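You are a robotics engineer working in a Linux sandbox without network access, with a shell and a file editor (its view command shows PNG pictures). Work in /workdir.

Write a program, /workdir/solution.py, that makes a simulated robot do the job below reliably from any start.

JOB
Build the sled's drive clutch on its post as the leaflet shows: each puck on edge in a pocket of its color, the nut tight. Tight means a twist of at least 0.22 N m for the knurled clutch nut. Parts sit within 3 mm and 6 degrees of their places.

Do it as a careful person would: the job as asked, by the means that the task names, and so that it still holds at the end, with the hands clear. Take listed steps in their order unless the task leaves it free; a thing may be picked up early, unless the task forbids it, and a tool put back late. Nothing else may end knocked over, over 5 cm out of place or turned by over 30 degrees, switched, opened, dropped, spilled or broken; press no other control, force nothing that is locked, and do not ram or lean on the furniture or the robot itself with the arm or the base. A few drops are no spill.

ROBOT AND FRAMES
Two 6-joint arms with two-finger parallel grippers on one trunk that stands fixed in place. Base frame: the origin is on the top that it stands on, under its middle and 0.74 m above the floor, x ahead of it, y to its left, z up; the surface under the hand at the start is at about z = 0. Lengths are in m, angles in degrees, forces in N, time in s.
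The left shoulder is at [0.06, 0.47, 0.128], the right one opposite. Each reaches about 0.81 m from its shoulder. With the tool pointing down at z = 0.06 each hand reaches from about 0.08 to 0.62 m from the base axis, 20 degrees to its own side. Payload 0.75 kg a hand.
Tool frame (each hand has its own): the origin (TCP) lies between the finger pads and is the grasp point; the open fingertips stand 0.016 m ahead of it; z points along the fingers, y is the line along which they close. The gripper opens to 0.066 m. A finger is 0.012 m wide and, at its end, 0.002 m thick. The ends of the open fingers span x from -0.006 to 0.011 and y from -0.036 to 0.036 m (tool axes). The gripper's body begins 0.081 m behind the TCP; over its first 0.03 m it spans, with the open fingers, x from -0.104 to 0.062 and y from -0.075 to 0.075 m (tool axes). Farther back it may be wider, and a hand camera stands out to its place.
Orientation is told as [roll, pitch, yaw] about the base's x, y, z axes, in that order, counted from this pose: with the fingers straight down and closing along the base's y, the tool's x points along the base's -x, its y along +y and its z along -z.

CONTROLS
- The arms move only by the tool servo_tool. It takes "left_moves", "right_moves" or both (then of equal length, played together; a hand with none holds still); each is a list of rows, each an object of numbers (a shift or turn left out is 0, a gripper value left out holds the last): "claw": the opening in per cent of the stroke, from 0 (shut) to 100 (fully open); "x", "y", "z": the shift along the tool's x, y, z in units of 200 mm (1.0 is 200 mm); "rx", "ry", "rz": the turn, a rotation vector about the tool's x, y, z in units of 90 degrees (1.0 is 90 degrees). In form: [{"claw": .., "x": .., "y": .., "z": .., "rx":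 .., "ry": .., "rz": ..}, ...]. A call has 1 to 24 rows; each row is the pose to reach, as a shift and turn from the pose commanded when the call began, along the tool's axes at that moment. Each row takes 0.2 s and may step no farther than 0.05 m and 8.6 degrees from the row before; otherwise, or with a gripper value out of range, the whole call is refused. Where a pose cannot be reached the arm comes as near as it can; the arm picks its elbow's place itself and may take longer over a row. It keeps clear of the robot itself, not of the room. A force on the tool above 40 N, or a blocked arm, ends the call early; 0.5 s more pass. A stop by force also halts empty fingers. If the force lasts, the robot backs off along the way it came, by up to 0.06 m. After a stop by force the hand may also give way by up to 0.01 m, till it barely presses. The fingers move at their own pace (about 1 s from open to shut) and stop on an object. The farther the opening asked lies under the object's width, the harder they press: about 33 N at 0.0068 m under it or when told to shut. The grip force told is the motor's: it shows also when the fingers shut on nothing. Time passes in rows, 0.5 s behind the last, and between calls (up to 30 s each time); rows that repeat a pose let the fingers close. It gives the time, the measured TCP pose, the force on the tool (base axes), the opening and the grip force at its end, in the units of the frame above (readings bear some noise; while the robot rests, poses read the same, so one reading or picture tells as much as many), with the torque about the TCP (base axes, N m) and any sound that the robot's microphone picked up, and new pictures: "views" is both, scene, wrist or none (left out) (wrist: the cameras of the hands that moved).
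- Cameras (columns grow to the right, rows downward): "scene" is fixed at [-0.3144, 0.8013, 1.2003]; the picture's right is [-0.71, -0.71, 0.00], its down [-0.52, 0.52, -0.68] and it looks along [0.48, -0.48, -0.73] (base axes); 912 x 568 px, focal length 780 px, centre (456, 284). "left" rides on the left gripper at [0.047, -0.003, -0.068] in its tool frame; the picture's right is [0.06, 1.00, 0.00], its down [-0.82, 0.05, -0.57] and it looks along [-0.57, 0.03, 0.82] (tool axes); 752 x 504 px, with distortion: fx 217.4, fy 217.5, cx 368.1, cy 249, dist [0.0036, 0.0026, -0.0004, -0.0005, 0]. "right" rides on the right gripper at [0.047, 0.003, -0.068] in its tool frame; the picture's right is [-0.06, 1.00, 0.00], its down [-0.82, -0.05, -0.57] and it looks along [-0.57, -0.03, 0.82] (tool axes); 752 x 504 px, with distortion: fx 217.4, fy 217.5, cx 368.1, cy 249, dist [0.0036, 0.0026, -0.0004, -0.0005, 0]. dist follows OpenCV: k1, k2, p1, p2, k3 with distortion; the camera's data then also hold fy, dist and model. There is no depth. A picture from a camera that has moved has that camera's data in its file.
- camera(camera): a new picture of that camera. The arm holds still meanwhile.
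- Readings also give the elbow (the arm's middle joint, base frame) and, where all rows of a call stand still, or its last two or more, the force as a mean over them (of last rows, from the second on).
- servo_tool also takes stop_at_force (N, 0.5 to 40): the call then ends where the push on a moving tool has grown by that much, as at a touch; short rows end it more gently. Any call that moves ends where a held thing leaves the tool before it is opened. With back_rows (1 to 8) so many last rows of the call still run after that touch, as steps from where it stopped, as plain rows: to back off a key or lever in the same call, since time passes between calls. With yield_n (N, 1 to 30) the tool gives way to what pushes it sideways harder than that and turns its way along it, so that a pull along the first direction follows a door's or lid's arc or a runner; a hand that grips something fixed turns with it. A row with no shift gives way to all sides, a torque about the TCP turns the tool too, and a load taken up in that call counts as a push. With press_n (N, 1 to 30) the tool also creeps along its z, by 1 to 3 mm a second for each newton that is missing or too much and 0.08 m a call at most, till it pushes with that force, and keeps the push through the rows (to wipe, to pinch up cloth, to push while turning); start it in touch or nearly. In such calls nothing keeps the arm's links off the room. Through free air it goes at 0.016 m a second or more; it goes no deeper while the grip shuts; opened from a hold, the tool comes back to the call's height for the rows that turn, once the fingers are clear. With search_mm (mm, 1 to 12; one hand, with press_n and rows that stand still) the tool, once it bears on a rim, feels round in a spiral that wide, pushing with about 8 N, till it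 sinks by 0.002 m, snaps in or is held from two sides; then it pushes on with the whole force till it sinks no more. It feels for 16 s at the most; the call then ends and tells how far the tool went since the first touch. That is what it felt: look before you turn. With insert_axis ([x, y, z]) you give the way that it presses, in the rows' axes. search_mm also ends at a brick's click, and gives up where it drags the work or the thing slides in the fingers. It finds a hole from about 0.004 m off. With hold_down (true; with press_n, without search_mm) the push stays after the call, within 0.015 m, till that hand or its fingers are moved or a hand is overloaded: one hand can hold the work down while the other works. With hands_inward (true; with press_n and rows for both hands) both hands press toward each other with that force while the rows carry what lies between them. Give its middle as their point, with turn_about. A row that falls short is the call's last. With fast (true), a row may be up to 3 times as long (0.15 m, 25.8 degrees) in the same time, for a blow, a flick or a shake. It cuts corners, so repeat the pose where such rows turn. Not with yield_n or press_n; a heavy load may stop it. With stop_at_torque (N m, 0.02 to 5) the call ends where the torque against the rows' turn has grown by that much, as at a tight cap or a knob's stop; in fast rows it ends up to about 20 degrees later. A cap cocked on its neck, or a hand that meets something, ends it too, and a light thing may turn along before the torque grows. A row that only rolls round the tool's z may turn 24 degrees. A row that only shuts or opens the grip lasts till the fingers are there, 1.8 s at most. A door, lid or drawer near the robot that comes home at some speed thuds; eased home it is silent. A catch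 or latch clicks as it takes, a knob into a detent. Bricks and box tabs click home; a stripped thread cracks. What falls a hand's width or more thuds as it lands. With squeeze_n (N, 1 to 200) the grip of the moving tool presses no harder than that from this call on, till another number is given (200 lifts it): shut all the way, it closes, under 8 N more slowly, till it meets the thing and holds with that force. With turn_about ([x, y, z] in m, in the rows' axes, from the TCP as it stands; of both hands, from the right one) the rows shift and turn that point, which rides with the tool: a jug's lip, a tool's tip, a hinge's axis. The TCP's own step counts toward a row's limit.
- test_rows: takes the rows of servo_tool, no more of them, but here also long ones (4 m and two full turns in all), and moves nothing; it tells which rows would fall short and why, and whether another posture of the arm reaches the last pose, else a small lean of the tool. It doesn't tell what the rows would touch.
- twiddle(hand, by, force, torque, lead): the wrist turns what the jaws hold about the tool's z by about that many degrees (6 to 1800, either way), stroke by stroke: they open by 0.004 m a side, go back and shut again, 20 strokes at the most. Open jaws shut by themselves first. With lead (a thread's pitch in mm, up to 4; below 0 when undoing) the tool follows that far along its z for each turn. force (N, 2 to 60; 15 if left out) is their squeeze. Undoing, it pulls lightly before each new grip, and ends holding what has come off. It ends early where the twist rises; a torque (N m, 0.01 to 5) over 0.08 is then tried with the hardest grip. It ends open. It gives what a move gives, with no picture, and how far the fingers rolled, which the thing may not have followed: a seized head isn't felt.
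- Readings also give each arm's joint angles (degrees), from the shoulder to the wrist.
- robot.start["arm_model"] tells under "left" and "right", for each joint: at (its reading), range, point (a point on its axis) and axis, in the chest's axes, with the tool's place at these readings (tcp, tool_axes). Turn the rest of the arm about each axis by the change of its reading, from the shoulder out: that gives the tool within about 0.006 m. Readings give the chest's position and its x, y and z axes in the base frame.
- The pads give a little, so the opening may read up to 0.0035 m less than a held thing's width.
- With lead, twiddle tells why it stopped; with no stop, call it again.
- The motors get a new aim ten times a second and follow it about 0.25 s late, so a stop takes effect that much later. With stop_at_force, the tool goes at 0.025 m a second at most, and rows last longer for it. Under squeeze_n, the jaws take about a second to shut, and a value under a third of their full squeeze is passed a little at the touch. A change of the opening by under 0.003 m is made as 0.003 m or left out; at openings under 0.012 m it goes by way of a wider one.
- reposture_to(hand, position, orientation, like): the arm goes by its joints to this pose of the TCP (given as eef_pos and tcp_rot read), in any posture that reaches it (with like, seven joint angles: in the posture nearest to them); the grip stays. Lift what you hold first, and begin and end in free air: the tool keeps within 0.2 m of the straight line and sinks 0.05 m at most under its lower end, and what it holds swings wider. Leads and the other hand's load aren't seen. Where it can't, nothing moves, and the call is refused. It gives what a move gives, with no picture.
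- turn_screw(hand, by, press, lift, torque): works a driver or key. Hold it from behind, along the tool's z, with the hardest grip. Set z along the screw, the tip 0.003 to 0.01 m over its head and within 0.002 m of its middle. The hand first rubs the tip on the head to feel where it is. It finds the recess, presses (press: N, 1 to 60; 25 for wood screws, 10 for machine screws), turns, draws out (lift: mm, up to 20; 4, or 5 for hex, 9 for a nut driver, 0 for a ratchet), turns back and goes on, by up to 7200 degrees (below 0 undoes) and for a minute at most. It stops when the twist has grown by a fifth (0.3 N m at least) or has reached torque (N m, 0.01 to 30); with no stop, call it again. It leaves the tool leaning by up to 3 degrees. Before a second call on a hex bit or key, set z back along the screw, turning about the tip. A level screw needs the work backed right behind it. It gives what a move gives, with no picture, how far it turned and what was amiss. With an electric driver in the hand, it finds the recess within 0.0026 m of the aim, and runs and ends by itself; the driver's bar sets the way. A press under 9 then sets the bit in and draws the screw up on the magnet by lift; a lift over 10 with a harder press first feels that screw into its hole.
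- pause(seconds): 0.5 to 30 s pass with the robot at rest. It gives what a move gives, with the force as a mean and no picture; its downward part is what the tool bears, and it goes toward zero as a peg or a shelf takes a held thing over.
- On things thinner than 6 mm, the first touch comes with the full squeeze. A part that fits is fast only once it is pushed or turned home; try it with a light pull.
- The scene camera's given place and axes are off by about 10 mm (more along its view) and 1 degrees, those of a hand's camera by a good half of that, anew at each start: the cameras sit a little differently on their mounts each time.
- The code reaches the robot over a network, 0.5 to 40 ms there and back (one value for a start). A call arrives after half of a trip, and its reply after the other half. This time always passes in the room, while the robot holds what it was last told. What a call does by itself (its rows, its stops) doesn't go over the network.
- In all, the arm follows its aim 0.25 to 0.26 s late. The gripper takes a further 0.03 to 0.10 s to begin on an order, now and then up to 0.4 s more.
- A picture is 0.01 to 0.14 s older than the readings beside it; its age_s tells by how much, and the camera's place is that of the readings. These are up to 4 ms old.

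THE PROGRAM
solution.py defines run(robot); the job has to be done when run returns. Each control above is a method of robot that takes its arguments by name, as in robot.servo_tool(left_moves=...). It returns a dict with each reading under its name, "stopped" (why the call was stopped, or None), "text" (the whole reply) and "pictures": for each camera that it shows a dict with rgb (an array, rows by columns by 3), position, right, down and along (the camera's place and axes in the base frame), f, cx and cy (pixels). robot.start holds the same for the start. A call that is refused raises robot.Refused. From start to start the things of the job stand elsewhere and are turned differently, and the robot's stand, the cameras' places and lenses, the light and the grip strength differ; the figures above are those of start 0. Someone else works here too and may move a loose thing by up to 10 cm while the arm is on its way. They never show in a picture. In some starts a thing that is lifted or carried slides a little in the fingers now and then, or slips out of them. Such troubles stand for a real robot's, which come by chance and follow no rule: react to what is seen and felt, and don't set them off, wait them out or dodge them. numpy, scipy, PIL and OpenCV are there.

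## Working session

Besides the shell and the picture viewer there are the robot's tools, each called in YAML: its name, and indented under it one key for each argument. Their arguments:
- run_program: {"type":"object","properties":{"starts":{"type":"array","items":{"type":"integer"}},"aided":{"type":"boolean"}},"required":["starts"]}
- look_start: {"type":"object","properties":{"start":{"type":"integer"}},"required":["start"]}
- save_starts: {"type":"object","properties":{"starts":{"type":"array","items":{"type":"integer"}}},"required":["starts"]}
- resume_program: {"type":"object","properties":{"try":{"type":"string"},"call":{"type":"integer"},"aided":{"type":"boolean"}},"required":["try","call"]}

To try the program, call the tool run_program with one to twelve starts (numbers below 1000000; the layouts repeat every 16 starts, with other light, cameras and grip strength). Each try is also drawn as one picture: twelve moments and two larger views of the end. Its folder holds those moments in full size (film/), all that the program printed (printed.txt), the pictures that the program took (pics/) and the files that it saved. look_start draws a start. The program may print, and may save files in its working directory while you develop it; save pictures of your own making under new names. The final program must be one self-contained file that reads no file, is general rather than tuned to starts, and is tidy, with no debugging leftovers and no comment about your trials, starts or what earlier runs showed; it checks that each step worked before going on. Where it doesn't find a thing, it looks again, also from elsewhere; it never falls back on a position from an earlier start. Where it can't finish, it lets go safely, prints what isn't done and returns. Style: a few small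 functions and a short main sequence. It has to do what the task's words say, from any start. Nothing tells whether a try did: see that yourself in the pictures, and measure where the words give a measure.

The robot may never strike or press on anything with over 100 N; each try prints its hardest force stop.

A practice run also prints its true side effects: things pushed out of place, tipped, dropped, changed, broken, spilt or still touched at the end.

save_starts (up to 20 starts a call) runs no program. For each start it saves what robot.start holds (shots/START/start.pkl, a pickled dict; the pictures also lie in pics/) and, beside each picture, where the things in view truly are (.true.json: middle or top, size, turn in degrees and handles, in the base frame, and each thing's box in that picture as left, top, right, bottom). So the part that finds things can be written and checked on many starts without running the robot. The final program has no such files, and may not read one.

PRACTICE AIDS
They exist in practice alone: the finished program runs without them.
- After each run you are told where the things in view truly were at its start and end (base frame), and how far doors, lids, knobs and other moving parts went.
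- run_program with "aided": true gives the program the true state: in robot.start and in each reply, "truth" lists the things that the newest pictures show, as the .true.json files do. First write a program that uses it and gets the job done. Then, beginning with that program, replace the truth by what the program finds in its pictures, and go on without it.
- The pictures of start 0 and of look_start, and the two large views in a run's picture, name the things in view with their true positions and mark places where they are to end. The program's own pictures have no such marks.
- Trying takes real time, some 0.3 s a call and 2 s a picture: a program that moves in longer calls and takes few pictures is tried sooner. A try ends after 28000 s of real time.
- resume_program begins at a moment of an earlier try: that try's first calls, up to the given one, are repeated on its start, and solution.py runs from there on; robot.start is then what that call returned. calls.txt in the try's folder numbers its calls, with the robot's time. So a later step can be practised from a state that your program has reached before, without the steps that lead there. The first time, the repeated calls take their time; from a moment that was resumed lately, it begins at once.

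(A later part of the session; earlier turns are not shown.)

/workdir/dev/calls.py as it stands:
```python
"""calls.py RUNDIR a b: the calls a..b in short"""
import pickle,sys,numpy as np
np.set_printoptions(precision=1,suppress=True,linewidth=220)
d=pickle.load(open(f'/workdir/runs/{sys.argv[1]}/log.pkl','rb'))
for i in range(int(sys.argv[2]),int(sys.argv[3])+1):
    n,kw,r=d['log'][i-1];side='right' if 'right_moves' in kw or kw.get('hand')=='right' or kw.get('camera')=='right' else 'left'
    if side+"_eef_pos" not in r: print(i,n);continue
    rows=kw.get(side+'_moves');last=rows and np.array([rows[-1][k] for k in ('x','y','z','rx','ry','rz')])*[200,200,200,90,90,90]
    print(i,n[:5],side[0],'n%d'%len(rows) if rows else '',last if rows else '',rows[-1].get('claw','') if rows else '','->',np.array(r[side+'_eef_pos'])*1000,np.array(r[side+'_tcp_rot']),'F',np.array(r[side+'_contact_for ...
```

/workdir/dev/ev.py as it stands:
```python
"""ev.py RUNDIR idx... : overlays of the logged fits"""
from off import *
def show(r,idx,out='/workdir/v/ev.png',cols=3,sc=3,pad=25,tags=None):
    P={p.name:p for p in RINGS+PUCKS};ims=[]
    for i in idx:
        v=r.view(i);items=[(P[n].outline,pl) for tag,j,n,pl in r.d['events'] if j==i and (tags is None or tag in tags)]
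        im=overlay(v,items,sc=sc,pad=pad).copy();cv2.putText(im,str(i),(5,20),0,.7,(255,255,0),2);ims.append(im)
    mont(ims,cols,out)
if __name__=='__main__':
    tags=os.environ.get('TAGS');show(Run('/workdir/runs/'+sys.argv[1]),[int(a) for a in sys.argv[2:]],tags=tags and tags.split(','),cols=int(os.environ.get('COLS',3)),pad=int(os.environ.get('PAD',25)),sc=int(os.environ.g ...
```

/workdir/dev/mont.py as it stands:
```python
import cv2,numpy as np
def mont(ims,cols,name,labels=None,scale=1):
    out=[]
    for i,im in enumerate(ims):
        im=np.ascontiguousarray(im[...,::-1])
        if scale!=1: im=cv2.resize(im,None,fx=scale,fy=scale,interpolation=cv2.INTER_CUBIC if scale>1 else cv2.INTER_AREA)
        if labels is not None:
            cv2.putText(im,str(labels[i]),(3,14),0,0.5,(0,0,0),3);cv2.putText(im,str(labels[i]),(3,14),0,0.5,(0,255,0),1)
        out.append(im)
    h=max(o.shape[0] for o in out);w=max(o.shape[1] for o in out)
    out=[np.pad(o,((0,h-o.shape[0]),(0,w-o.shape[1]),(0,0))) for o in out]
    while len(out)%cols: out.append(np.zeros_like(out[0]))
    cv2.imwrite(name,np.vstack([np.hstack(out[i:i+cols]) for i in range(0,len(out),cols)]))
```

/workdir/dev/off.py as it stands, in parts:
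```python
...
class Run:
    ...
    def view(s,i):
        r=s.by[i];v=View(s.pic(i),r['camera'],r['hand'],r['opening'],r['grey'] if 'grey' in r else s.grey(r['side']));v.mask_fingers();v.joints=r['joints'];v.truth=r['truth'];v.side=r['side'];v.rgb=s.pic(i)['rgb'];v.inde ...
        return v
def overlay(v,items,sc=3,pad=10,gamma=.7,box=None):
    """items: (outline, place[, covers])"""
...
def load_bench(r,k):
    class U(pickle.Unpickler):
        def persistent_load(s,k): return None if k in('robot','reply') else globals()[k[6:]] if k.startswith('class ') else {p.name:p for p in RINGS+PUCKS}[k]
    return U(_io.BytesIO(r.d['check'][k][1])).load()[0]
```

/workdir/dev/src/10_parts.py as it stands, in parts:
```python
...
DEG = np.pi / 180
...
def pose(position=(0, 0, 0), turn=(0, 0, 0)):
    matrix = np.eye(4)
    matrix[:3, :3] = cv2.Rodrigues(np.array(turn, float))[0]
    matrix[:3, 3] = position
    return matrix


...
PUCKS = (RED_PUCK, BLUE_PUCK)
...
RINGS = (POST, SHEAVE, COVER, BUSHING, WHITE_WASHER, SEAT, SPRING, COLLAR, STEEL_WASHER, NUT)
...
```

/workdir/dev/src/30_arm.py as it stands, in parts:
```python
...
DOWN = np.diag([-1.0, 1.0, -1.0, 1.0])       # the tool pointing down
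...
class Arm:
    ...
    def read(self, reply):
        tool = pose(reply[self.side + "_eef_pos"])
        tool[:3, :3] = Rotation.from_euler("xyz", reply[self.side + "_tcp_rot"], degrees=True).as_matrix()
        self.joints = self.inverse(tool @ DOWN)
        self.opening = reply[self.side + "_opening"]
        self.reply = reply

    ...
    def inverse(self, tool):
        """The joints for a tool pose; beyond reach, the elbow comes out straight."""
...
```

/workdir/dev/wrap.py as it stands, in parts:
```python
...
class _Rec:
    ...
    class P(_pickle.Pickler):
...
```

```bash
cd /workdir; grep -n "===== 13" runs/032_start97/dev.txt; sed -n '/===== 13/,$p' runs/032_start97/dev.txt | cut -c1-200 | head -130
```

```text
229:  checkpoint ===== 13 call 637 t 1518
  checkpoint ===== 13 call 637 t 1518
  seen #117 clutch cover [574.2 403.8  19.4] tilt 15 m0.11 TRUE [635 419] z0 tilt0
  MISHAP 640 the clutch cover isn't where it was
  found #118 clutch cover [629.2 405.6  11.1] tilt 0 m0.61 TRUE [635 419] z0 tilt0
  seen #119 clutch cover [630.2 407.7   4.3] tilt 0 m0.67 TRUE [635 419] z0 tilt0
  gripped left [ 1.  -0.   8.8] open 51.7 tipz 13.2 lean 10 F22
   !! 653 servo_tool stopped in row 12 (left hand): the force on the tool passed its limit at 40 N (the readings are from after the []
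  MISHAP 653 the left arm was stopped in row 12 (left hand): the force on the tool passed its limit at 40 N (the readings are from after the stop)
  held #120 shift [ 0.8  0.1 -0.3] turn [ 0.1 -0.1 -0. ] m0.58 open 51.7
  aside left [375.  275.    9.2] got [377.  274.    9.6] [-1.3  0.8 -4.2]
  seen #121 clutch cover [376.6 273.7   0.8] tilt 0 m0.68 TRUE [384 283] z0 tilt0
  gripped left [0.9 0.  6.5] open 51.7 tipz 7.3 lean 0 F23
  held #122 shift [ 0.2  0.2 -0.7] turn [0.1 0.1 0. ] m0.59 open 51.7
  sighted [ 15.4 -26.1] z169.8 tilt [ 0.4 -0.3] TRUE [ 16. -26.] z169 tilt1
  held #123 shift [ 0.  -0.1  0. ] turn [-0.1 -0.  -0. ] m0.59 open 51.7
  sighted [-0.3  0. ] z137.8 tilt [-0.2 -0.1] TRUE [-1.  0.] z138 tilt0
  settled [-0.3  0. ] z137.8 tilt [-0.2 -0.1] call 681
  through [ 0.3 -0.3] z123.4 tilt [ 0.  -1.9] TRUE [-0.  0.] z120 tilt2
  held #124 shift [ 0.1 -0.   0.1] turn [-0.  -0.1  0. ] m0.55 open 51.7
  low [ 0.4 -1. ] z116.6 tilt [-0.   0.4] call 684
  stack #125 [287.   70.9   0.5] tilt [0.1 0.7] yaw 23.2 m0.58
  seated #125 clutch cover [-0.  -0.6  0.1] a0 m0.69 TRUE [300  79] z116 tilt0
  checkpoint ===== 14 call 689 t 1620
  seen #126 steel washer [ 470.1 -276.4   17.2] tilt 1 m0.66 TRUE [ 466 -280] z14 tilt0
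  gripped right [ 0.8  0.1 -3. ] open 42.8 tipz 14.2 lean 0 F22
  aside right [120.   5.   0.] got [119.6   6.1   6.8] [ 0.  -3.2 -1.4]
  seen #127 steel washer [102.9   7.6  -1.9] tilt 1 m0.66 TRUE [118  14] z0 tilt0
  seen #128 steel washer [105.7   7.9  -1.6] tilt 0 m0.74 TRUE [118  14] z0 tilt0
  gripped left [ 0.7 -0.   1.4] open 42.8 tipz -0.2 lean 0 F22
  held #129 shift [ 0.7  0.3 -0.7] turn [ 0.4 -1.9  0. ] m0.69 open 42.8
  stack #129 [287.7  72.1   1.1] tilt [ 0.4 -0. ] yaw 23.2 m0.53
  sighted [ 14.2 -25.9] z170.6 tilt [0.1 1.7] TRUE [ 15. -26.] z170 tilt1
  held #130 shift [ 0.  -0.1 -0.1] turn [-0.1  0.7 -0. ] m0.68 open 42.8
  stack #130 [287.2  70.7   0.6] tilt [0.1 0.1] yaw 23.2 m0.61
  sighted [-0.3  0.6] z158.8 tilt [ 0.1 -0.7] TRUE [-0.  0.] z157 tilt3
  settled [ 0.2 -0.3] z159.6 tilt [ 0.2 -0.4] call 731
  through [0.6 0.1] z148.3 tilt [ 0.3 -2. ] TRUE [-0. -1.] z140 tilt16
  held #131 shift [ 0.7  0.1 -0.6] turn [-0.9 13.2  0.1] m0.54 open 42.8
  MISHAP 733 the steel washer has caught on the post
  held #132 shift [ 0.2 -0.3 -0.4] turn [-0.5  0.5  0.1] m0.58 open 42.8
  aside left [345. 230.   1.] got [346.6 228.2   2.7] [ 1.3 -0.5 -0.8]
  seen #133 steel washer [346.7 231.3   0.4] tilt 1 m0.67 TRUE [355 238] z0 tilt0
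  gripped left [0.3 0.  0.9] open 42.8 tipz 1.3 lean 1 F22
  held #134 shift [ 1.   0.3 -0.7] turn [ 0.6 -0.6  0. ] m0.64 open 42.8
  stack #134 [287.4  71.7   0.9] tilt [0.4 0. ] yaw 23.2 m0.52
  sighted [ 13.7 -26.4] z172.1 tilt [0.5 0.6] TRUE [ 14. -26.] z172 tilt1
  held #135 shift [-0.1 -0.1  0.4] turn [ 0.  -0.9  0. ] m0.64 open 42.8
  stack #135 [286.9  70.8   0.9] tilt [ 0. -0.] yaw 23.2 m0.58
  sighted [-0.2  0.1] z160.0 tilt [-0.2  1.2] TRUE [-0. -1.] z160 tilt1
  settled [-0.4 -0.2] z159.5 tilt [0.1 1.1] call 769
  through [0.8 0.1] z147.9 tilt [ 0.2 -0.6] TRUE [-0. -1.] z140 tilt17
  held #136 shift [ 0.5  0.  -0.4] turn [-0.8 15.1  0.1] m0.53 open 42.8
  MISHAP 771 the steel washer has caught on the post
  held #137 shift [ 0.4 -0.2 -0.7] turn [-0.5  0.8  0.1] m0.59 open 42.8
  aside left [135.  110.    1.1] got [135.2 110.1   0.6] [-0.3  2.2 -0.7]
  seen #138 steel washer [131.5 107.6  -2.4] tilt 0 m0.71 TRUE [145 113] z0 tilt0
  gripped left [-0.2 -0.   1.8] open 42.5 tipz -0.6 lean 0 F23
  held #139 shift [ 1.   0.2 -1.1] turn [ 0.4 -1.2  0. ] m0.64 open 42.5
  stack #139 [287.5  71.6   1. ] tilt [0.2 0.4] yaw 23.2 m0.52
  sighted [ 13.4 -25.8] z172.0 tilt [0.3 1.2] TRUE [ 14. -26.] z172 tilt1
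  held #140 shift [-0.  -0.1  0.1] turn [0.1 0.3 0. ] m0.66 open 42.5
  stack #140 [287.1  70.5   0.8] tilt [ 0. -0.] yaw 23.2 m0.60
  sighted [0.1 0.9] z159.3 tilt [ 0.3 -0.1] TRUE [-0.  0.] z158 tilt2
  settled [-0.1  0.4] z158.3 tilt [ 0.7 -0.7] call 813
  through [0.9 0. ] z147.8 tilt [ 0.9 -2.1] TRUE [-0. -1.] z136 tilt24
  held #141 shift [ 1.1  0.2 -0.3] turn [-0.6 18.   0.1] m0.39 open 42.5
  MISHAP 815 the steel washer has caught on the post
  held #142 shift [ 0.1 -0.3 -0.9] turn [-1.2  3.   0.4] m0.55 open 42.5
  aside left [135.  110.    1.6] got [136.  107.6   1.4] [ 0.   2.3 -1. ]
  seen #143 steel washer [132.4 108.   -1.9] tilt 0 m0.71 TRUE [146 114] z0 tilt0
  gripped left [-0.8 -0.   1.3] open 42.2 tipz -0.5 lean 1 F22
  held #144 shift [ 0.8  0.3 -1.1] turn [ 0.6 -0.8  0. ] m0.66 open 42.2
  stack #144 [287.5  71.6   0.8] tilt [0.3 0.2] yaw 23.2 m0.54
  sighted [ 14.3 -26.8] z169.4 tilt [0.5 0.4] TRUE [ 15. -27.] z169 tilt1
  held #145 shift [-0.  -0.1  0.3] turn [ 0.  -0.4 -0. ] m0.66 open 42.2
  stack #145 [287.2  70.6   1. ] tilt [ 0. -0.] yaw 23.2 m0.61
  sighted [0.2 0.3] z161.0 tilt [-0.3  0.6] TRUE [-0. -1.] z161 tilt1
  settled [-0.5 -0. ] z159.9 tilt [0.2 0.5] call 852
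  through [0.8 0.2] z143.9 tilt [ 0.3 -1.5] TRUE [-0. -1.] z142 tilt4
  held #146 shift [ 0.1 -0.2 -0.5] turn [-0.7  1.1 -0. ] m0.61 open 42.2
  low [0.6 0.4] z132.8 tilt [0.1 0. ] call 855
  stack #147 [286.8  70.5   0.9] tilt [ 0.3 -0.1] yaw 23.2 m0.57
  seated #147 steel washer [ 0.7 -0.4 -1.1] a1 m0.69 TRUE [300  79] z133 tilt0
  checkpoint ===== 15 call 860 t 1945
  seen #148 clutch nut [326.  -15.9   0.6] tilt 1 m0.52 TRUE [326 -17] z0 tilt0
  MISHAP 865 the clutch nut isn't where it was
  stack #149 [287.2  70.5   0.9] tilt [ 0.1 -0.2] yaw 23.2 m0.52
  seated #149 clutch nut [-1.1  1.4  0.8] a2 m0.10 TRUE [326 -17] z0 tilt0
  stack #150 [287.6  71.2   0.7] tilt [-0.1 -0.1] yaw 23.2 m0.50
  seated #150 clutch nut [-0.7 -0.4  0.6] a1 m0.12 TRUE [326 -17] z0 tilt0
  stack #151 [286.4  70.3   0.7] tilt [ 0.1 -0.3] yaw 23.2 m0.49
  seated #151 clutch nut [-0.1  1.6 -0.1] a1 m0.08 TRUE [326 -17] z0 tilt0
  caught #153 [283.7  74.8 146.5] tilt 1 m0.66 merit 0.66
  caught #153 [346.   17.5 131.9] tilt 38 m0.28 merit 0.28
  found #153 clutch nut [283.7  74.8 146.5] tilt 1 m0.66 TRUE [326 -17] z0 tilt0
  seen #154 clutch nut [284.   74.2 135.8] tilt 3 m0.70 TRUE [326 -17] z0 tilt0
  MISHAP 892 the clutch nut isn't between the fingers
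  stack #155 [286.9  70.3   0.9] tilt [ 0.1 -0.2] yaw 23.2 m0.52
  seated #155 clutch nut [-0.8  1.1  0.4] a1 m0.07 TRUE [326 -17] z0 tilt0
  stack #156 [287.7  71.3   0.6] tilt [-0.1 -0. ] yaw 23.2 m0.51
  seated #156 clutch nut [-0.3 -0.6  0.1] a0 m0.10 TRUE [326 -17] z0 tilt0
  stack #157 [286.3  70.3   0.5] tilt [ 0.  -0.2] yaw 23.2 m0.51
  seated #157 clutch nut [ 0.2  1.5 -0.1] a1 m0.09 TRUE [326 -17] z0 tilt0
  caught #159 [283.8  74.8 146.8] tilt 1 m0.66 merit 0.66
  caught #159 [344.3  18.9 135. ] tilt 39 m0.28 merit 0.28
  found #159 clutch nut [283.8  74.8 146.8] tilt 1 m0.66 TRUE [326 -17] z0 tilt0
  seen #160 clutch nut [283.6  74.7 136.2] tilt 2 m0.66 TRUE [326 -17] z0 tilt0
  MISHAP 912 the clutch nut isn't between the fingers
  stack #161 [287.1  70.5   0.8] tilt [ 0.1 -0.2] yaw 23.2 m0.52
  seated #161 clutch nut [-0.   0.4 -1. ] a1 m0.06 TRUE [326 -17] z0 tilt0
  stack #162 [287.7  71.1   0.4] tilt [-0. -0.] yaw 23.2 m0.51
  seated #162 clutch nut [-0.6 -0.5  0.4] a1 m0.10 TRUE [326 -17] z0 tilt0
  stack #163 [286.1  70.2   0.6] tilt [ 0.1 -0.2] yaw 23.2 m0.49
  seated #163 clutch nut [ 0.8  1.5 -0.2] a0 m0.09 TRUE [326 -17] z0 tilt0
  caught #165 [283.9  74.6 146.4] tilt 2 m0.66 merit 0.66
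  caught #165 [344.4  17.9 134.5] tilt 40 m0.28 merit 0.28
  found #165 clutch nut [283.9  74.6 146.4] tilt 2 m0.66 TRUE [326 -17] z0 tilt0
  seen #166 clutch nut [284.1  74.3 135.6] tilt 3 m0.72 TRUE [326 -17] z0 tilt0
  MISHAP 932 the clutch nut isn't between the fingers
  stack #167 [287.   70.4   0.9] tilt [ 0.1 -0.2] yaw 23.2 m0.52
  seated #167 clutch nut [-0.9  0.9  0.3] a1 m0.08 TRUE [326 -17] z0 tilt0
  stack #168 [287.8  71.1   0.8] tilt [-0.  0.] yaw 23.2 m0.49
  seated #168 clutch nut [-1.1 -0.2  0.9] a1 m0.10 TRUE [326 -17] z0 tilt0
  stack #169 [286.4  70.6   0.3] tilt [ 0.4 -0.3] yaw 23.2 m0.49
  seated #169 clutch nut [1.  1.5 0.3] a1 m0.08 TRUE [326 -17] z0 tilt0
  caught #171 [283.8  74.6 146.5] tilt 2 m0.66 merit 0.66
  caught #171 [343.1  18.6 136.3] tilt 39 m0.28 merit 0.28
  caught #172 [285.1  67.6 146.5] tilt 1 m0.69 merit 0.69
  caught #172 [287.2  57.9 141.2] tilt 37 m0.24 merit 0.24
  caught #173 [290.   71.  147.9] tilt 13 m0.60 merit 0.60
```

```bash
cd /workdir/dev; python3 calls.py 032_start97 648 656; PAD=60 python3 ev.py 032_start97 148
```

```text
648 camera
649 servo l n7 [ 5.5  0.3 28.3  0.1  0.   0.2]  -> [637.1 415.6  35.1] [  2.8 -11.6  -8.5] F [ 4.1 -0.2  0.5] o66.0  
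650 servo l n6 [ 2.  -0.6  9.2  0.  -0.   0.1]  -> [636.2 415.8  26.4] [  2.8 -11.5  -8.5] F [-5.6  0.7 -0.7] o66.0  
651 servo l n6 [0. 0. 0. 0. 0. 0.] 0.0 -> [636.6 415.7  26.5] [  2.8 -11.6  -8.6] F [ 2.8 -0.3  2.9] o51.7  
652 servo l n7 [ -6.3   1.8 -29.3  -0.1   0.   -0.2]  -> [635.3 415.9  41. ] [  2.8 -10.3  -8.4] F [ 9.3 -1.2 -4.5] o51.7  
653 servo l n24 [ 166.7 -198.8 -211.6    5.8   -0.5   24.4]  -> [588.1 413.9 128.5] [ 2.7 -0.7 -7.5] F [-5.   0.  -3.6] o51.7  STOP
654 repos l    -> [588.7 414.2 129.4] [ 2.7 -0.7 -7.5] F [ 8.4 -1.7 -1.1] o51.7  
655 repos r    -> [ 246.2 -420.1  293.7] [ 2.7  2.3 -4.3] F [ 2.8 -0.6  1.1] o66.0  
656 servo l n14 [ -2.2   3.7 -83.4   0.2   0.   -1. ]  -> [587.3 413.2 220.3] [ 2.5 -1.3 -6.5] F [-7.5  0.7 -7.8] o51.7  
```

View /workdir/v/ev.png

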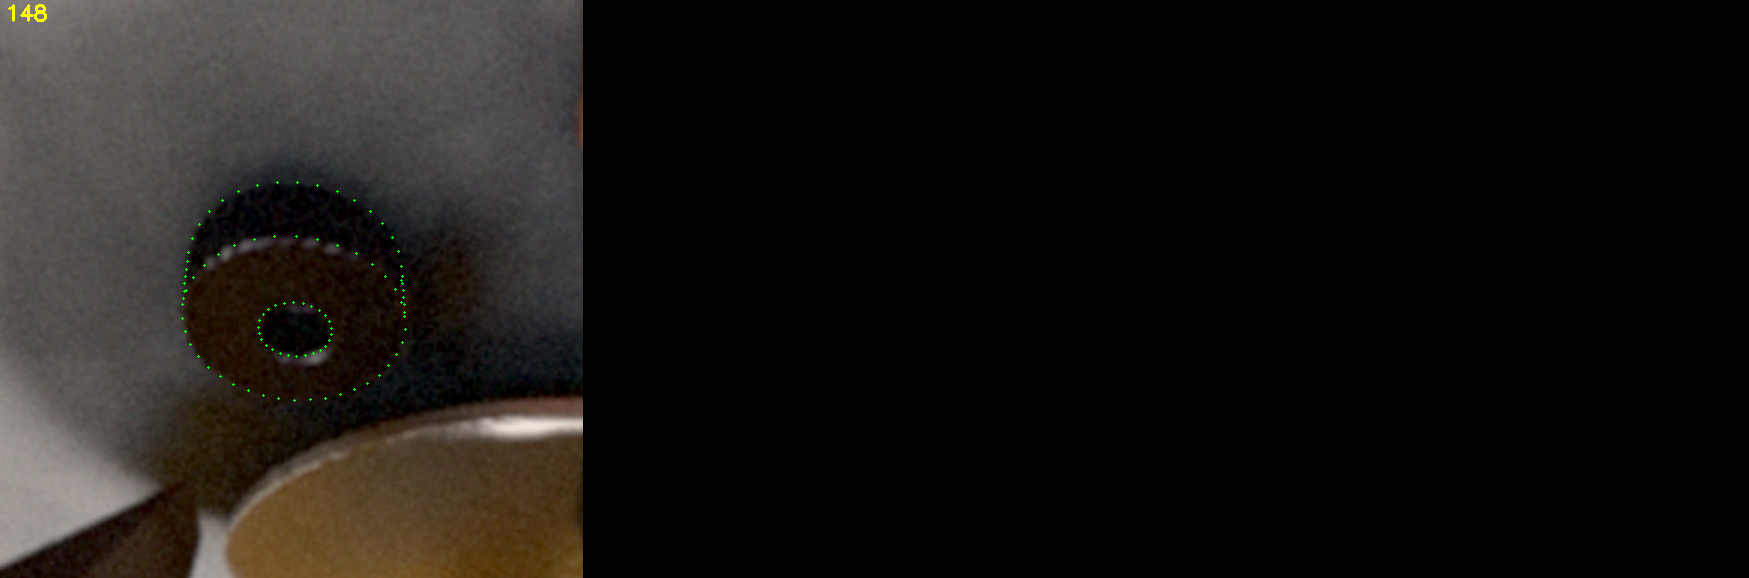

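```bash
cd /workdir; ls runs/032_start97 runs/032_start97/film; cat runs/032_start97/printed.txt | tail -40 | cut -c1-220; grep -i -n "leaflet" shots/1/pics/*scene*.true.json | head; python3 - <<'E'
import json,glob
for f in glob.glob('/workdir/shots/1/pics/*scene*.true.json'):
    d=json.load(open(f))
    T=d if isinstance(d,list) else d.get('things',d)
    for t in T: print({k:v for k,v in t.items() if k!='box'})
E
```

```text
runs/032_start97:
calls.txt
dev.txt
film
film.png
log.pkl
pics
printed.txt
solution.py

runs/032_start97/film:
00_0s.png
01_84s.png
02_143s.png
03_247s.png
04_383s.png
05_586s.png
06_897s.png
07_1111s.png
08_1375s.png
09_1692s.png
10_2085s.png
11_2452s.png
Mishap: the right arm was stopped in row 7 (right hand): the held thing left the tool
Mishap: the clutch cover isn't where it was
Mishap: the left arm was stopped in row 12 (left hand): the force on the tool passed its limit at 40 N (the readings are from after the stop)
Mishap: the steel washer has caught on the post
Mishap: the steel washer has caught on the post
Mishap: the steel washer has caught on the post
Mishap: the clutch nut isn't where it was
Mishap: the clutch nut isn't between the fingers
Mishap: the clutch nut isn't between the fingers
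Mishap: the clutch nut isn't between the fingers
Mishap: no room to take the clutch nut
Mishap: no room to take the clutch nut
Mishap: no room to take the clutch nut
Mishap: no room to take the clutch nut
Mishap: no room to take the clutch nut
Mishap: no room to take the clutch nut
Mishap: no room to take the clutch nut
Mishap: no room to take the clutch nut
Stopped, because a step went wrong again and again. Not done: clutch nut, tightening the nut.
cpu 363 calls 1014 time 2452 checkpoint [15]
{'name': 'bronze bushing', 'centre': [0.141, 0.101, 0.011], 'size': [0.036, 0.036, 0.022], 'yaw': -106.0, 'tilt': 0, 'foot_top_z': [0.0, 0.022]}
{'name': 'white thrust washer', 'centre': [0.465, -0.055, 0.016], 'size': [0.044, 0.044, 0.004], 'yaw': -90.0, 'tilt': 0, 'foot_top_z': [0.014, 0.018]}
{'name': 'sliding sheave', 'centre': [0.205, 0.331, 0.026], 'size': [0.15, 0.15, 0.052], 'yaw': 66.0, 'tilt': 0, 'foot_top_z': [0.0, 0.052]}
{'name': 'black spring seat', 'centre': [0.465, -0.13, 0.016], 'size': [0.054, 0.054, 0.004], 'yaw': -90.0, 'tilt': 0, 'foot_top_z': [0.014, 0.018]}
{'name': 'black spring seat', 'centre': [0.463, -0.206, 0.016], 'size': [0.054, 0.054, 0.004], 'yaw': -93.0, 'tilt': 0, 'foot_top_z': [0.014, 0.018]}
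{'name': 'yellow clutch spring', 'centre': [0.378, 0.195, 0.012], 'size': [0.051, 0.051, 0.024], 'yaw': 58.0, 'tilt': 0, 'foot_top_z': [0.0, 0.024]}
{'name': 'red clutch puck', 'centre': [0.255, -0.055, 0.019], 'size': [0.028, 0.028, 0.016], 'yaw': -180.0, 'tilt': 90, 'foot_top_z': [0.005, 0.033]}
{'name': 'blue clutch puck', 'centre': [0.255, -0.151, 0.019], 'size': [0.028, 0.028, 0.016], 'yaw': -180.0, 'tilt': 90, 'foot_top_z': [0.005, 0.033]}
{'name': 'red clutch puck', 'centre': [0.255, -0.103, 0.019], 'size': [0.028, 0.028, 0.016], 'yaw': -180.0, 'tilt': 90, 'foot_top_z': [0.005, 0.033]}
{'name': 'blue clutch puck', 'centre': [0.255, -0.247, 0.019], 'size': [0.028, 0.028, 0.016], 'yaw': -180.0, 'tilt': 90, 'foot_top_z': [0.005, 0.033]}
{'name': 'red clutch puck', 'centre': [0.255, -0.199, 0.019], 'size': [0.028, 0.028, 0.016], 'yaw': -180.0, 'tilt': 90, 'foot_top_z': [0.005, 0.033]}
{'name': 'blue clutch puck', 'centre': [0.255, -0.295, 0.019], 'size': [0.028, 0.028, 0.016], 'yaw': -180.0, 'tilt': 90, 'foot_top_z': [0.005, 0.033]}
{'name': 'stepped steel collar', 'centre': [0.159, -0.233, 0.009], 'size': [0.052, 0.052, 0.018], 'yaw': 9.0, 'tilt': 0, 'foot_top_z': [0.0, 0.019]}
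{'name': 'clutch cover', 'centre': [0.553, 0.423, 0.008], 'size': [0.15, 0.15, 0.016], 'yaw': 63.0, 'tilt': 0, 'foot_top_z': [0.0, 0.016]}
{'name': 'steel clutch washer', 'centre': [0.466, -0.28, 0.016], 'size': [0.044, 0.044, 0.004], 'yaw': -90.0, 'tilt': 0, 'foot_top_z': [0.014, 0.018]}
{'name': 'knurled clutch nut', 'centre': [0.326, -0.017, 0.008], 'size': [0.038, 0.038, 0.016], 'yaw': 42.0, 'tilt': 0, 'foot_top_z': [0.0, 0.016]}
```

```bash
cd /workdir/dev; cat calls.py; python3 - <<'E'
from off import *
r=Run('/workdir/runs/032_start97')
name,kw,rep=r.log[652]
print(rep['text'])
b=load_bench(r,13); arm=b.left
prev=r.log[651][2]
tool=pose(prev['left_eef_pos']);tool[:3,:3]=Rotation.from_euler('xyz',prev['left_tcp_rot'],degrees=True).as_matrix();tool=tool@DOWN
for i,row in enumerate(kw['left_moves']):
    T=tool@pose(np.array([row[k] for k in 'xyz'])*.2,np.array([row[k] for k in('rx','ry','rz')])*np.pi/2)
    print(i+1,T[:3,3]*1000,arm.inverse(T)/DEG)
print(b.front)
f=b.fixtures; print(f[f[:,3]>.1][:,:2].min(0),f[f[:,3]>.1][:,:2].max(0))
E
grep -l "40 N" ../runs/*/dev.txt; grep -h "passed its limit" ../runs/*/dev.txt | grep '!!' | cut -c1-100
```

```text
"""calls.py RUNDIR a b: the calls a..b in short"""
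import pickle,sys,numpy as np
np.set_printoptions(precision=1,suppress=True,linewidth=220)
d=pickle.load(open(f'/workdir/runs/{sys.argv[1]}/log.pkl','rb'))
for i in range(int(sys.argv[2]),int(sys.argv[3])+1):
    n,kw,r=d['log'][i-1];side='right' if 'right_moves' in kw or kw.get('hand')=='right' or kw.get('camera')=='right' else 'left'
    if side+"_eef_pos" not in r: print(i,n);continue
    rows=kw.get(side+'_moves');last=rows and np.array([rows[-1][k] for k in ('x','y','z','rx','ry','rz')])*[200,200,200,90,90,90]
    print(i,n[:5],side[0],'n%d'%len(rows) if rows else '',last if rows else '',rows[-1].get('claw','') if rows else '','->',np.array(r[side+'_eef_pos'])*1000,np.array(r[side+'_tcp_rot']),'F',np.array(r[side+'_contact_force']),'o%.1f'%(r[side+'_opening']*1000),np.array(r[side+'_joint angles']).round() if len(sys.argv)>4 else '','STOP' if r['stopped'] else '')
time: 1557.2
left_eef_pos: [0.5881, 0.4139, 0.1285]
left_tcp_rot: [2.7, -0.7, -7.5]
left_contact_force: [-5.0, 0.0, -3.6]
left_wrist_torque: [-0.06, -0.04, 0.0]
left_opening: 0.0517
left_grasp_force: 22.8
left_joint angles: [7.1, 37.2, 0.0, 53.3, -2.7, 88.8, -0.4]
left_elbow: [0.2868, 0.4421, 0.331]
right_eef_pos: [0.2462, -0.42, 0.2937]
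right_tcp_rot: [2.7, 2.3, -4.2]
right_contact_force: [-1.2, 0.5, 0.6]
right_wrist_torque: [0.01, -0.03, 0.0]
right_opening: 0.066
right_grasp_force: 0.0
right_joint angles: [11.7, -29.0, 0.0, 104.7, 3.3, 105.7, 16.8]
right_elbow: [-0.0309, -0.4889, 0.4191]
left joints allow a turn about the tool's z of: [170.0, -170.0]
chest position: [-0.0002, -0.0, 0.1282]
chest axes: [[1.0, 0.0002, 0.0], [-0.0002, 1.0, 0.0], [0.0, 0.0, 1.0]]
stops so far: 1, the hardest at 40 N
stopped in row 12 (left hand): the force on the tool passed its limit at 40 N (the readings are from after the stop); the commanded pose is now the measured one
1 [635.65 416.16  71.98] [-6.19 52.49 46.45  2.61 69.78  1.1 ]
2 [633.97 416.51  93.45] [-6.19 51.33 44.42  2.61 72.98  1.1 ]
3 [632.28 416.84 114.92] [-6.19 50.46 41.87  2.61 76.4   1.09]
4 [630.58 417.14 136.39] [-6.19 49.91 38.74  2.61 80.08  1.09]
5 [628.86 417.42 157.86] [-6.19 49.77 34.89  2.61 84.08  1.09]
6 [628.67 417.49 156.32] [-6.19 52.44 30.1   2.61 88.5   1.08]
7 [627.76 417.57 177.84] [-6.19 53.63 23.76  2.61 93.66  1.08]
8 [626.77 417.53 199.29] [ -6.19  56.51  14.1    2.6  100.44   1.06]
9 [603.28 415.92 217.6 ] [-6.64 45.06 31.56  2.62 92.55  0.66]
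10 [583.1  416.13 217.01] [-6.92 38.92 42.07  2.75 88.23  0.38]
11 [562.91 415.94 216.48] [-7.23 33.79 50.42  2.78 85.07  0.08]
12 [542.74 415.73 216.02] [-7.56 29.2  57.54  2.81 82.6  -0.25]
13 [522.59 415.52 215.6 ] [-7.92 24.95 63.85  2.84 80.6  -0.62]
14 [502.45 415.3  215.23] [-8.31 20.91 69.55  2.88 78.99 -1.02]
15 [482.32 415.07 214.91] [-8.75 17.03 74.78  2.92 77.71 -1.46]
16 [473.64 395.8  214.87] [-11.44  15.91  76.22   2.74  77.34  -1.31]
17 [464.95 376.49 214.92] [-14.21  14.99  77.39   2.57  77.05  -1.24]
18 [456.26 357.17 215.04] [-17.03  14.27  78.28   2.41  76.82  -1.22]
19 [447.55 337.82 215.24] [-19.9   13.74  78.91   2.25  76.66  -1.25]
20 [438.84 318.44 215.51] [-22.8   13.41  79.27   2.1   76.54  -1.31]
21 [430.1  299.06 215.87] [-25.72  13.28  79.37   1.95  76.48  -1.39]
22 [425.8  276.95 209.02] [-28.68  14.98  78.46   1.82  76.46  -1.5 ]
23 [416.87 257.29 209.43] [-31.58  15.26  78.03   1.68  76.49  -1.56]
24 [406.8  238.43 209.61] [-34.46  15.74  77.35   1.55  76.99  -1.6 ]
0.47400000000000075
[ 0.  -0.8] [0.73 0.24]
../runs/018_start7/dev.txt
../runs/032_start97/dev.txt
   !! 188 servo_tool stopped in row 9 (left hand): the force on the tool passed its limit at 56 N (t
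   !! 631 servo_tool stopped in row 10 (left hand): the force on the tool passed its limit at 47 N (
   !! 446 servo_tool stopped in row 4 (right hand): the force on the tool passed its limit at 56 N (
   !! 448 servo_tool stopped in row 3 (right hand): the force on the tool passed its limit at 43 N (
   !! 450 servo_tool stopped in row 4 (right hand): the force on the tool passed its limit at 54 N (
   !! 178 servo_tool stopped in row 1 (left hand): the force on the tool passed its limit at 40 N (t
   !! 388 servo_tool stopped in row 4 (right hand): the force on the tool passed its limit at 54 N (
   !! 556 servo_tool stopped in row 5 (left hand): the force on the tool passed its limit at 51 N (t
   !! 558 servo_tool stopped in row 4 (left hand): the force on the tool passed its limit at 49 N (t
   !! 560 servo_tool stopped in row 4 (left hand): the force on the tool passed its limit at 46 N (t
   !! 562 servo_tool stopped in row 4 (left hand): the force on the tool passed its limit at 48 N (t
   !! 92 servo_tool stopped in row 6 (left hand): the force on the tool passed its limit at 52 N (th
   !! 94 servo_tool stopped in row 6 (left hand): the force on the tool passed its limit at 52 N (th
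   !! 96 servo_tool stopped in row 6 (left hand): the force on the tool passed its limit at 51 N (th
   !! 98 servo_tool stopped in row 5 (left hand): the force on the tool passed its limit at 49 N (th
   !! 100 servo_tool stopped in row 6 (left hand): the force on the tool passed its limit at 49 N (t
   !! 153 servo_tool stopped in row 14 (left hand): the force on the tool passed its limit at 43 N (
   !! 653 servo_tool stopped in row 12 (left hand): the force on the tool passed its limit at 40 N (
```

View /workdir/runs/032_start97/film/09_1692s.png

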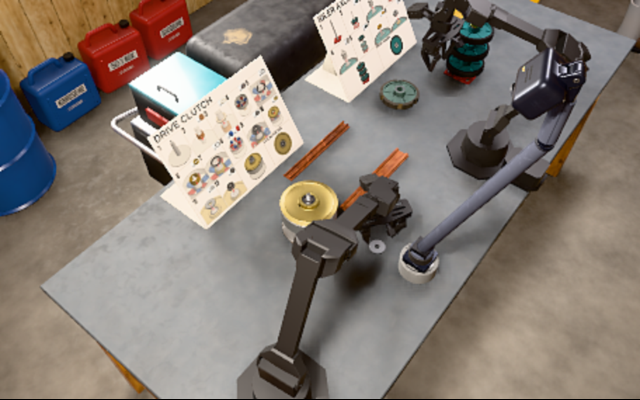

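```bash
cd /workdir/dev; cat > piv.py <<'E'
import glob,re,sys
for f in sorted(sum((glob.glob('/workdir/runs/%s*/dev.txt'%g) for g in sys.argv[1:]),[])):
    L=open(f).read().split('\n');name='';F=''
    for i,l in enumerate(L):
        if l.startswith('  seen'): name=' '.join(l.split()[2:4])
        if l.startswith('  gripped'): F=l.split()[-1]
        if l.startswith('  through') and any(k in name for k in('white','black','steel w','nut')) and 'held' in L[i+1]:
            turn=re.search(r'turn \[(.*?)\]',L[i+1]).group(1).split()
            print(f.split('/')[3],name[:11].ljust(11),F,'settled',L[i-1].split('tilt')[0][10:].ljust(22),'thr',l[10:].split('tilt')[0].ljust(22),l.split('TRUE')[-1].ljust(24),'turn',turn[1],'CAUGHT' if 'MISHAP' in L[i+2] else '')
E
python3 piv.py 032 | sort -k2,2 -s
```

```text
032_start101 black sprin F33 settled [0.1 0.6] z118.8       thr [-0.5  0.9] z102.9      [-0.  0.] z102 tilt3    turn 3.4 
032_start101 black sprin F33 settled [-0.4 -0.1] z117.9     thr [-0.4 -0.1] z107.8      [-0. -1.] z108 tilt1    turn -47.4 CAUGHT
032_start101 black sprin F33 settled [-0.5 -0.1] z118.3     thr [-0.7 -0.1] z107.8      [-0.  0.] z108 tilt1    turn -2.1 
032_start102 black sprin F32 settled [ 0.1 -0.2] z118.0     thr [-0.2 -0.1] z102.3      [ 0. -1.] z102 tilt1    turn -0.7 
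032_start102 black sprin F32 settled [0.1 0.6] z119.2       thr [0.4 0.9] z108.3        [ 1. -0.] z108 tilt1    turn -10.7 CAUGHT
032_start102 black sprin F33 settled [-0.   0.3] z117.9     thr [0.6 0.4] z108.1        [ 1. -0.] z107 tilt1    turn 0.8 
032_start103 black sprin F33 settled [-0.2  0.1] z118.7     thr [-0.5  0.3] z102.0      [-1.  0.] z101 tilt1    turn -0.1 
032_start103 black sprin F32 settled [-0.3 -0.2] z118.2     thr [-0.8 -0. ] z108.1      [-1.  0.] z108 tilt1    turn -0.6 
032_start108 black sprin F21 settled [-0.3 -0.3] z119.4     thr [-0.4  0.5] z100.7      [-0.  0.] z100 tilt2    turn 4.1 
032_start108 black sprin F20 settled [ 0.3 -0.1] z119.6     thr [ 0.5 -0.1] z108.3      [-0. -1.] z108 tilt0    turn -50. CAUGHT
032_start108 black sprin F21 settled [0.3 0.2] z119.9       thr [0.6 0.2] z108.2        [-0.  0.] z108 tilt0    turn 2.5 
032_start111 black sprin F33 settled [0.5 0.1] z118.0       thr [-0.   0.1] z102.0      [ 1. -0.] z101 tilt2    turn -2.1 
032_start111 black sprin F32 settled [-0.4 -0.2] z118.6     thr [-0.1  0. ] z108.1      [-0. -0.] z108 tilt1    turn -0.5 
032_start96 black sprin F24 settled [-0.6 -0. ] z116.8     thr [-1.1  0.5] z101.6      [-1.  1.] z102 tilt0    turn -1.9 
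032_start96 black sprin F23 settled [0.2 0.4] z118.9       thr [0.2 0.7] z108.1        [ 1. -0.] z108 tilt1    turn 0.6 
032_start97 black sprin F23 settled [ 0.2 -0.3] z118.8     thr [-0.3 -0.4] z102.4      [-1.  0.] z101 tilt2    turn -0.4 
032_start97 black sprin F22 settled [-0.3  0.3] z119.6     thr [-0.   0.3] z108.5      [-0.  0.] z108 tilt1    turn 3.6 
032_start99 black sprin F32 settled [-0.1  0.6] z119.0     thr [-0.6  0.6] z104.0      [-1. -0.] z104 tilt0    turn 1.2 
032_start99 black sprin F32 settled [-0.1  0. ] z120.0     thr [-0.2  0. ] z108.0      [-0. -0.] z107 tilt1    turn -1.6 
032_start101 clutch nut  F32 settled [ 0.  -0.4] z158.1     thr [ 0.3 -0.7] z151.3      [ 1. -2.] z151 tilt2    turn 0.2 
032_start102 clutch nut  F32 settled [ 0.4 -0.2] z159.6     thr [ 1.  -0.8] z149.7      [ 1. -1.] z149 tilt3    turn 0.3 
032_start103 clutch nut  F33 settled [-0.2  0.5] z158.8     thr [ 0.4 -0.3] z151.2      [-0. -1.] z150 tilt1    turn 0.2 
032_start108 clutch nut  F20 settled [-0.3 -0. ] z159.6     thr [ 0.3 -0.2] z148.9      [-0.  0.] z149 tilt1    turn 0.4 
032_start111 clutch nut  F32 settled [ 0.2 -0.4] z158.1     thr [ 0.8 -0.6] z150.5      [ 1. -1.] z151 tilt1    turn 0. 
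032_start96 clutch nut  F23 settled [ 0.6 -0.2] z156.8     thr [ 0.5 -1. ] z148.2      [-0. -0.] z148 tilt2    turn 1.1 
032_start99 clutch nut  F33 settled [0.3 0.1] z159.6       thr [ 1.1 -0.4] z150.9      [ 1. -1.] z150 tilt1    turn 0.5 
032_start101 steel washe F32 settled [-0.2  0.5] z159.6     thr [0.1 0.5] z143.8        [1. 0.] z143 tilt1      turn 1.8 
032_start102 steel washe F32 settled [0.2 0. ] z158.6       thr [ 0.7 -1. ] z144.4      [ 1. -1.] z143 tilt2    turn 1.3 
032_start103 steel washe F32 settled [0.1 0.5] z157.6       thr [ 0.8 -0.1] z144.5      [1. 0.] z142 tilt5      turn 0.1 
032_start108 steel washe F21 settled [-0.  -0.3] z158.4     thr [ 0.3 -0.7] z141.0      [-0. -1.] z140 tilt4    turn 0.8 
032_start111 steel washe F33 settled [ 0.1 -0.3] z159.2     thr [ 0.3 -0.4] z145.8      [-0. -0.] z144 tilt2    turn 0.5 
032_start96 steel washe F24 settled [0.2 0.2] z158.6       thr [ 0.7 -0.5] z144.6      [-0.  1.] z146 tilt0    turn 0.1 
032_start97 steel washe F22 settled [ 0.2 -0.3] z159.6     thr [0.6 0.1] z148.3        [-0. -1.] z140 tilt16   turn 13.2 CAUGHT
032_start97 steel washe F22 settled [-0.4 -0.2] z159.5     thr [0.8 0.1] z147.9        [-0. -1.] z140 tilt17   turn 15.1 CAUGHT
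032_start97 steel washe F23 settled [-0.1  0.4] z158.3     thr [0.9 0. ] z147.8        [-0. -1.] z136 tilt24   turn 18. CAUGHT
032_start97 steel washe F22 settled [-0.5 -0. ] z159.9     thr [0.8 0.2] z143.9        [-0. -1.] z142 tilt4    turn 1.1 
032_start99 steel washe F33 settled [-0.3  0. ] z159.2     thr [0.5 0.3] z144.9        [-0. -0.] z144 tilt2    turn 1.8 
032_start101 white thrus F32 settled [-0.1  0. ] z138.5     thr [-0.  0.] z120.9        [-0.  0.] z117 tilt4    turn -3.8 
032_start102 white thrus F33 settled [-0.   0.4] z138.6     thr [0.2 0.5] z121.0        [ 0. -0.] z117 tilt5    turn -2.4 
032_start103 white thrus F32 settled [-0.6  0.2] z138.7     thr [ 0.1 -0.3] z121.4      [-0. -1.] z118 tilt4    turn -5. 
032_start108 white thrus F20 settled [-0.2  0.4] z138.8     thr [ 0.5 -0.3] z126.8      [ 1. -1.] z120 tilt15   turn 12.4 CAUGHT
032_start108 white thrus F20 settled [-0.   0.1] z136.5     thr [ 0.3 -0.2] z126.8      [-0.  0.] z121 tilt11   turn 4.5 
032_start111 white thrus F32 settled [ 0.2 -0.5] z137.0     thr [ 0.  -0.7] z122.1      [-0. -0.] z118 tilt6    turn -0.1 
032_start96 white thrus F24 settled [-0.6  0.1] z137.7     thr [-0.5  0.1] z120.8      [-0. -0.] z119 tilt3    turn -2.5 
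032_start97 white thrus F23 settled [-0.1 -0. ] z138.5     thr [ 0.1 -0. ] z123.3      [-0. -1.] z121 tilt3    turn -2.3 
032_start99 white thrus F33 settled [ 0.5 -0. ] z138.6     thr [0.1 0.4] z121.3        [ 1. -1.] z118 tilt4    turn -1.7 
```

```bash
cd /workdir/dev; for s in 101 102 108; do grep -B2 -A3 "caught on the post" ../runs/032_start$s/dev.txt | cut -c1-150; echo; done
```

```text
  through [-0.4 -0.1] z107.8 tilt [0.5 0.1] TRUE [-0. -1.] z108 tilt1
  held #49 shift [ 1.6 -0.   1. ] turn [  0.3 -47.4   0.1] m0.40 open 52.4
  MISHAP 258 the black spring seat has caught on the post
  held #50 shift [-1.6 -0.1 -1.4] turn [-0.6 46.6 -0.3] m0.56 open 52.4
  aside left [420.  380.    0.3] got [421.2 379.    1.3] [2.  0.7 0.6]
  seen #51 black spring seat [420.9 379.4   1.6] tilt 1 m0.66 TRUE [423 382] z0 tilt0

  through [0.4 0.9] z108.3 tilt [-0.8  1.4] TRUE [ 1. -0.] z108 tilt1
  held #48 shift [-0.3  0.1 -2.8] turn [ -0.  -10.7  -0. ] m0.34 open 52.7
  MISHAP 234 the black spring seat has caught on the post
  held #49 shift [ 0.4 -0.1  2. ] turn [-0.3 13.8 -0. ] m0.55 open 52.7
  aside left [120.  110.    0.1] got [120.6 109.2  -0.7] [-0.5  1.1 -1.5]
  seen #50 black spring seat [121.3 110.   -0.5] tilt 1 m0.58 TRUE [106 112] z0 tilt0

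  through [ 0.5 -0.3] z126.8 tilt [ 0.5 -0.2] TRUE [ 1. -1.] z120 tilt15
  held #27 shift [ 0.3  0.  -0.2] turn [ 0.8 12.4 -0. ] m0.44 open 42.5
  MISHAP 117 the white thrust washer has caught on the post
  held #28 shift [ 0.1 -0.  -0.2] turn [ 0.4  0.8 -0.1] m0.68 open 42.5
  aside left [195. 125.   1.] got [196.  123.7   1.1] [-1.1  1.1 -0.8]
  seen #29 white thrust washer [195.1 124.8   0.2] tilt 0 m0.76 TRUE [193 126] z0 tilt0
--
  through [ 0.5 -0.1] z108.3 tilt [-0.8  2. ] TRUE [-0. -1.] z108 tilt0
  held #54 shift [ 0.8 -0.3  2.9] turn [ -0.1 -50.   -0. ] m0.36 open 53.0
  MISHAP 296 the black spring seat has caught on the post
  held #55 shift [-1.2  0.2 -2.7] turn [-0.2 52.2 -0.1] m0.50 open 53.0
  aside left [195.  125.    0.2] got [195.3 123.3   0.2] [-0.4 -0.2  0.2]
  seen #56 black spring seat [196.9 123.5   1.2] tilt 0 m0.58 TRUE [195 124] z0 tilt0
```

```bash
cd /workdir/dev; python3 - <<'E'
from off import *
ims=[]
for run,i in (('032_start101',49),('032_start102',48),('032_start108',54),('032_start108',27),('032_start97',131),('032_start97',141)):
    r=Run('/workdir/runs/'+run);v=r.view(i);P={p.name:p for p in RINGS+PUCKS}
    items=[(P[n].outline,pl) for tag,j,n,pl in r.d['events'] if j==i and tag=='held']
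    ims.append(overlay(v,items,sc=3,box=[270,170,470,320]))
mont(ims,3,'/workdir/v/a.png')
E
```

```text
(no output)
```

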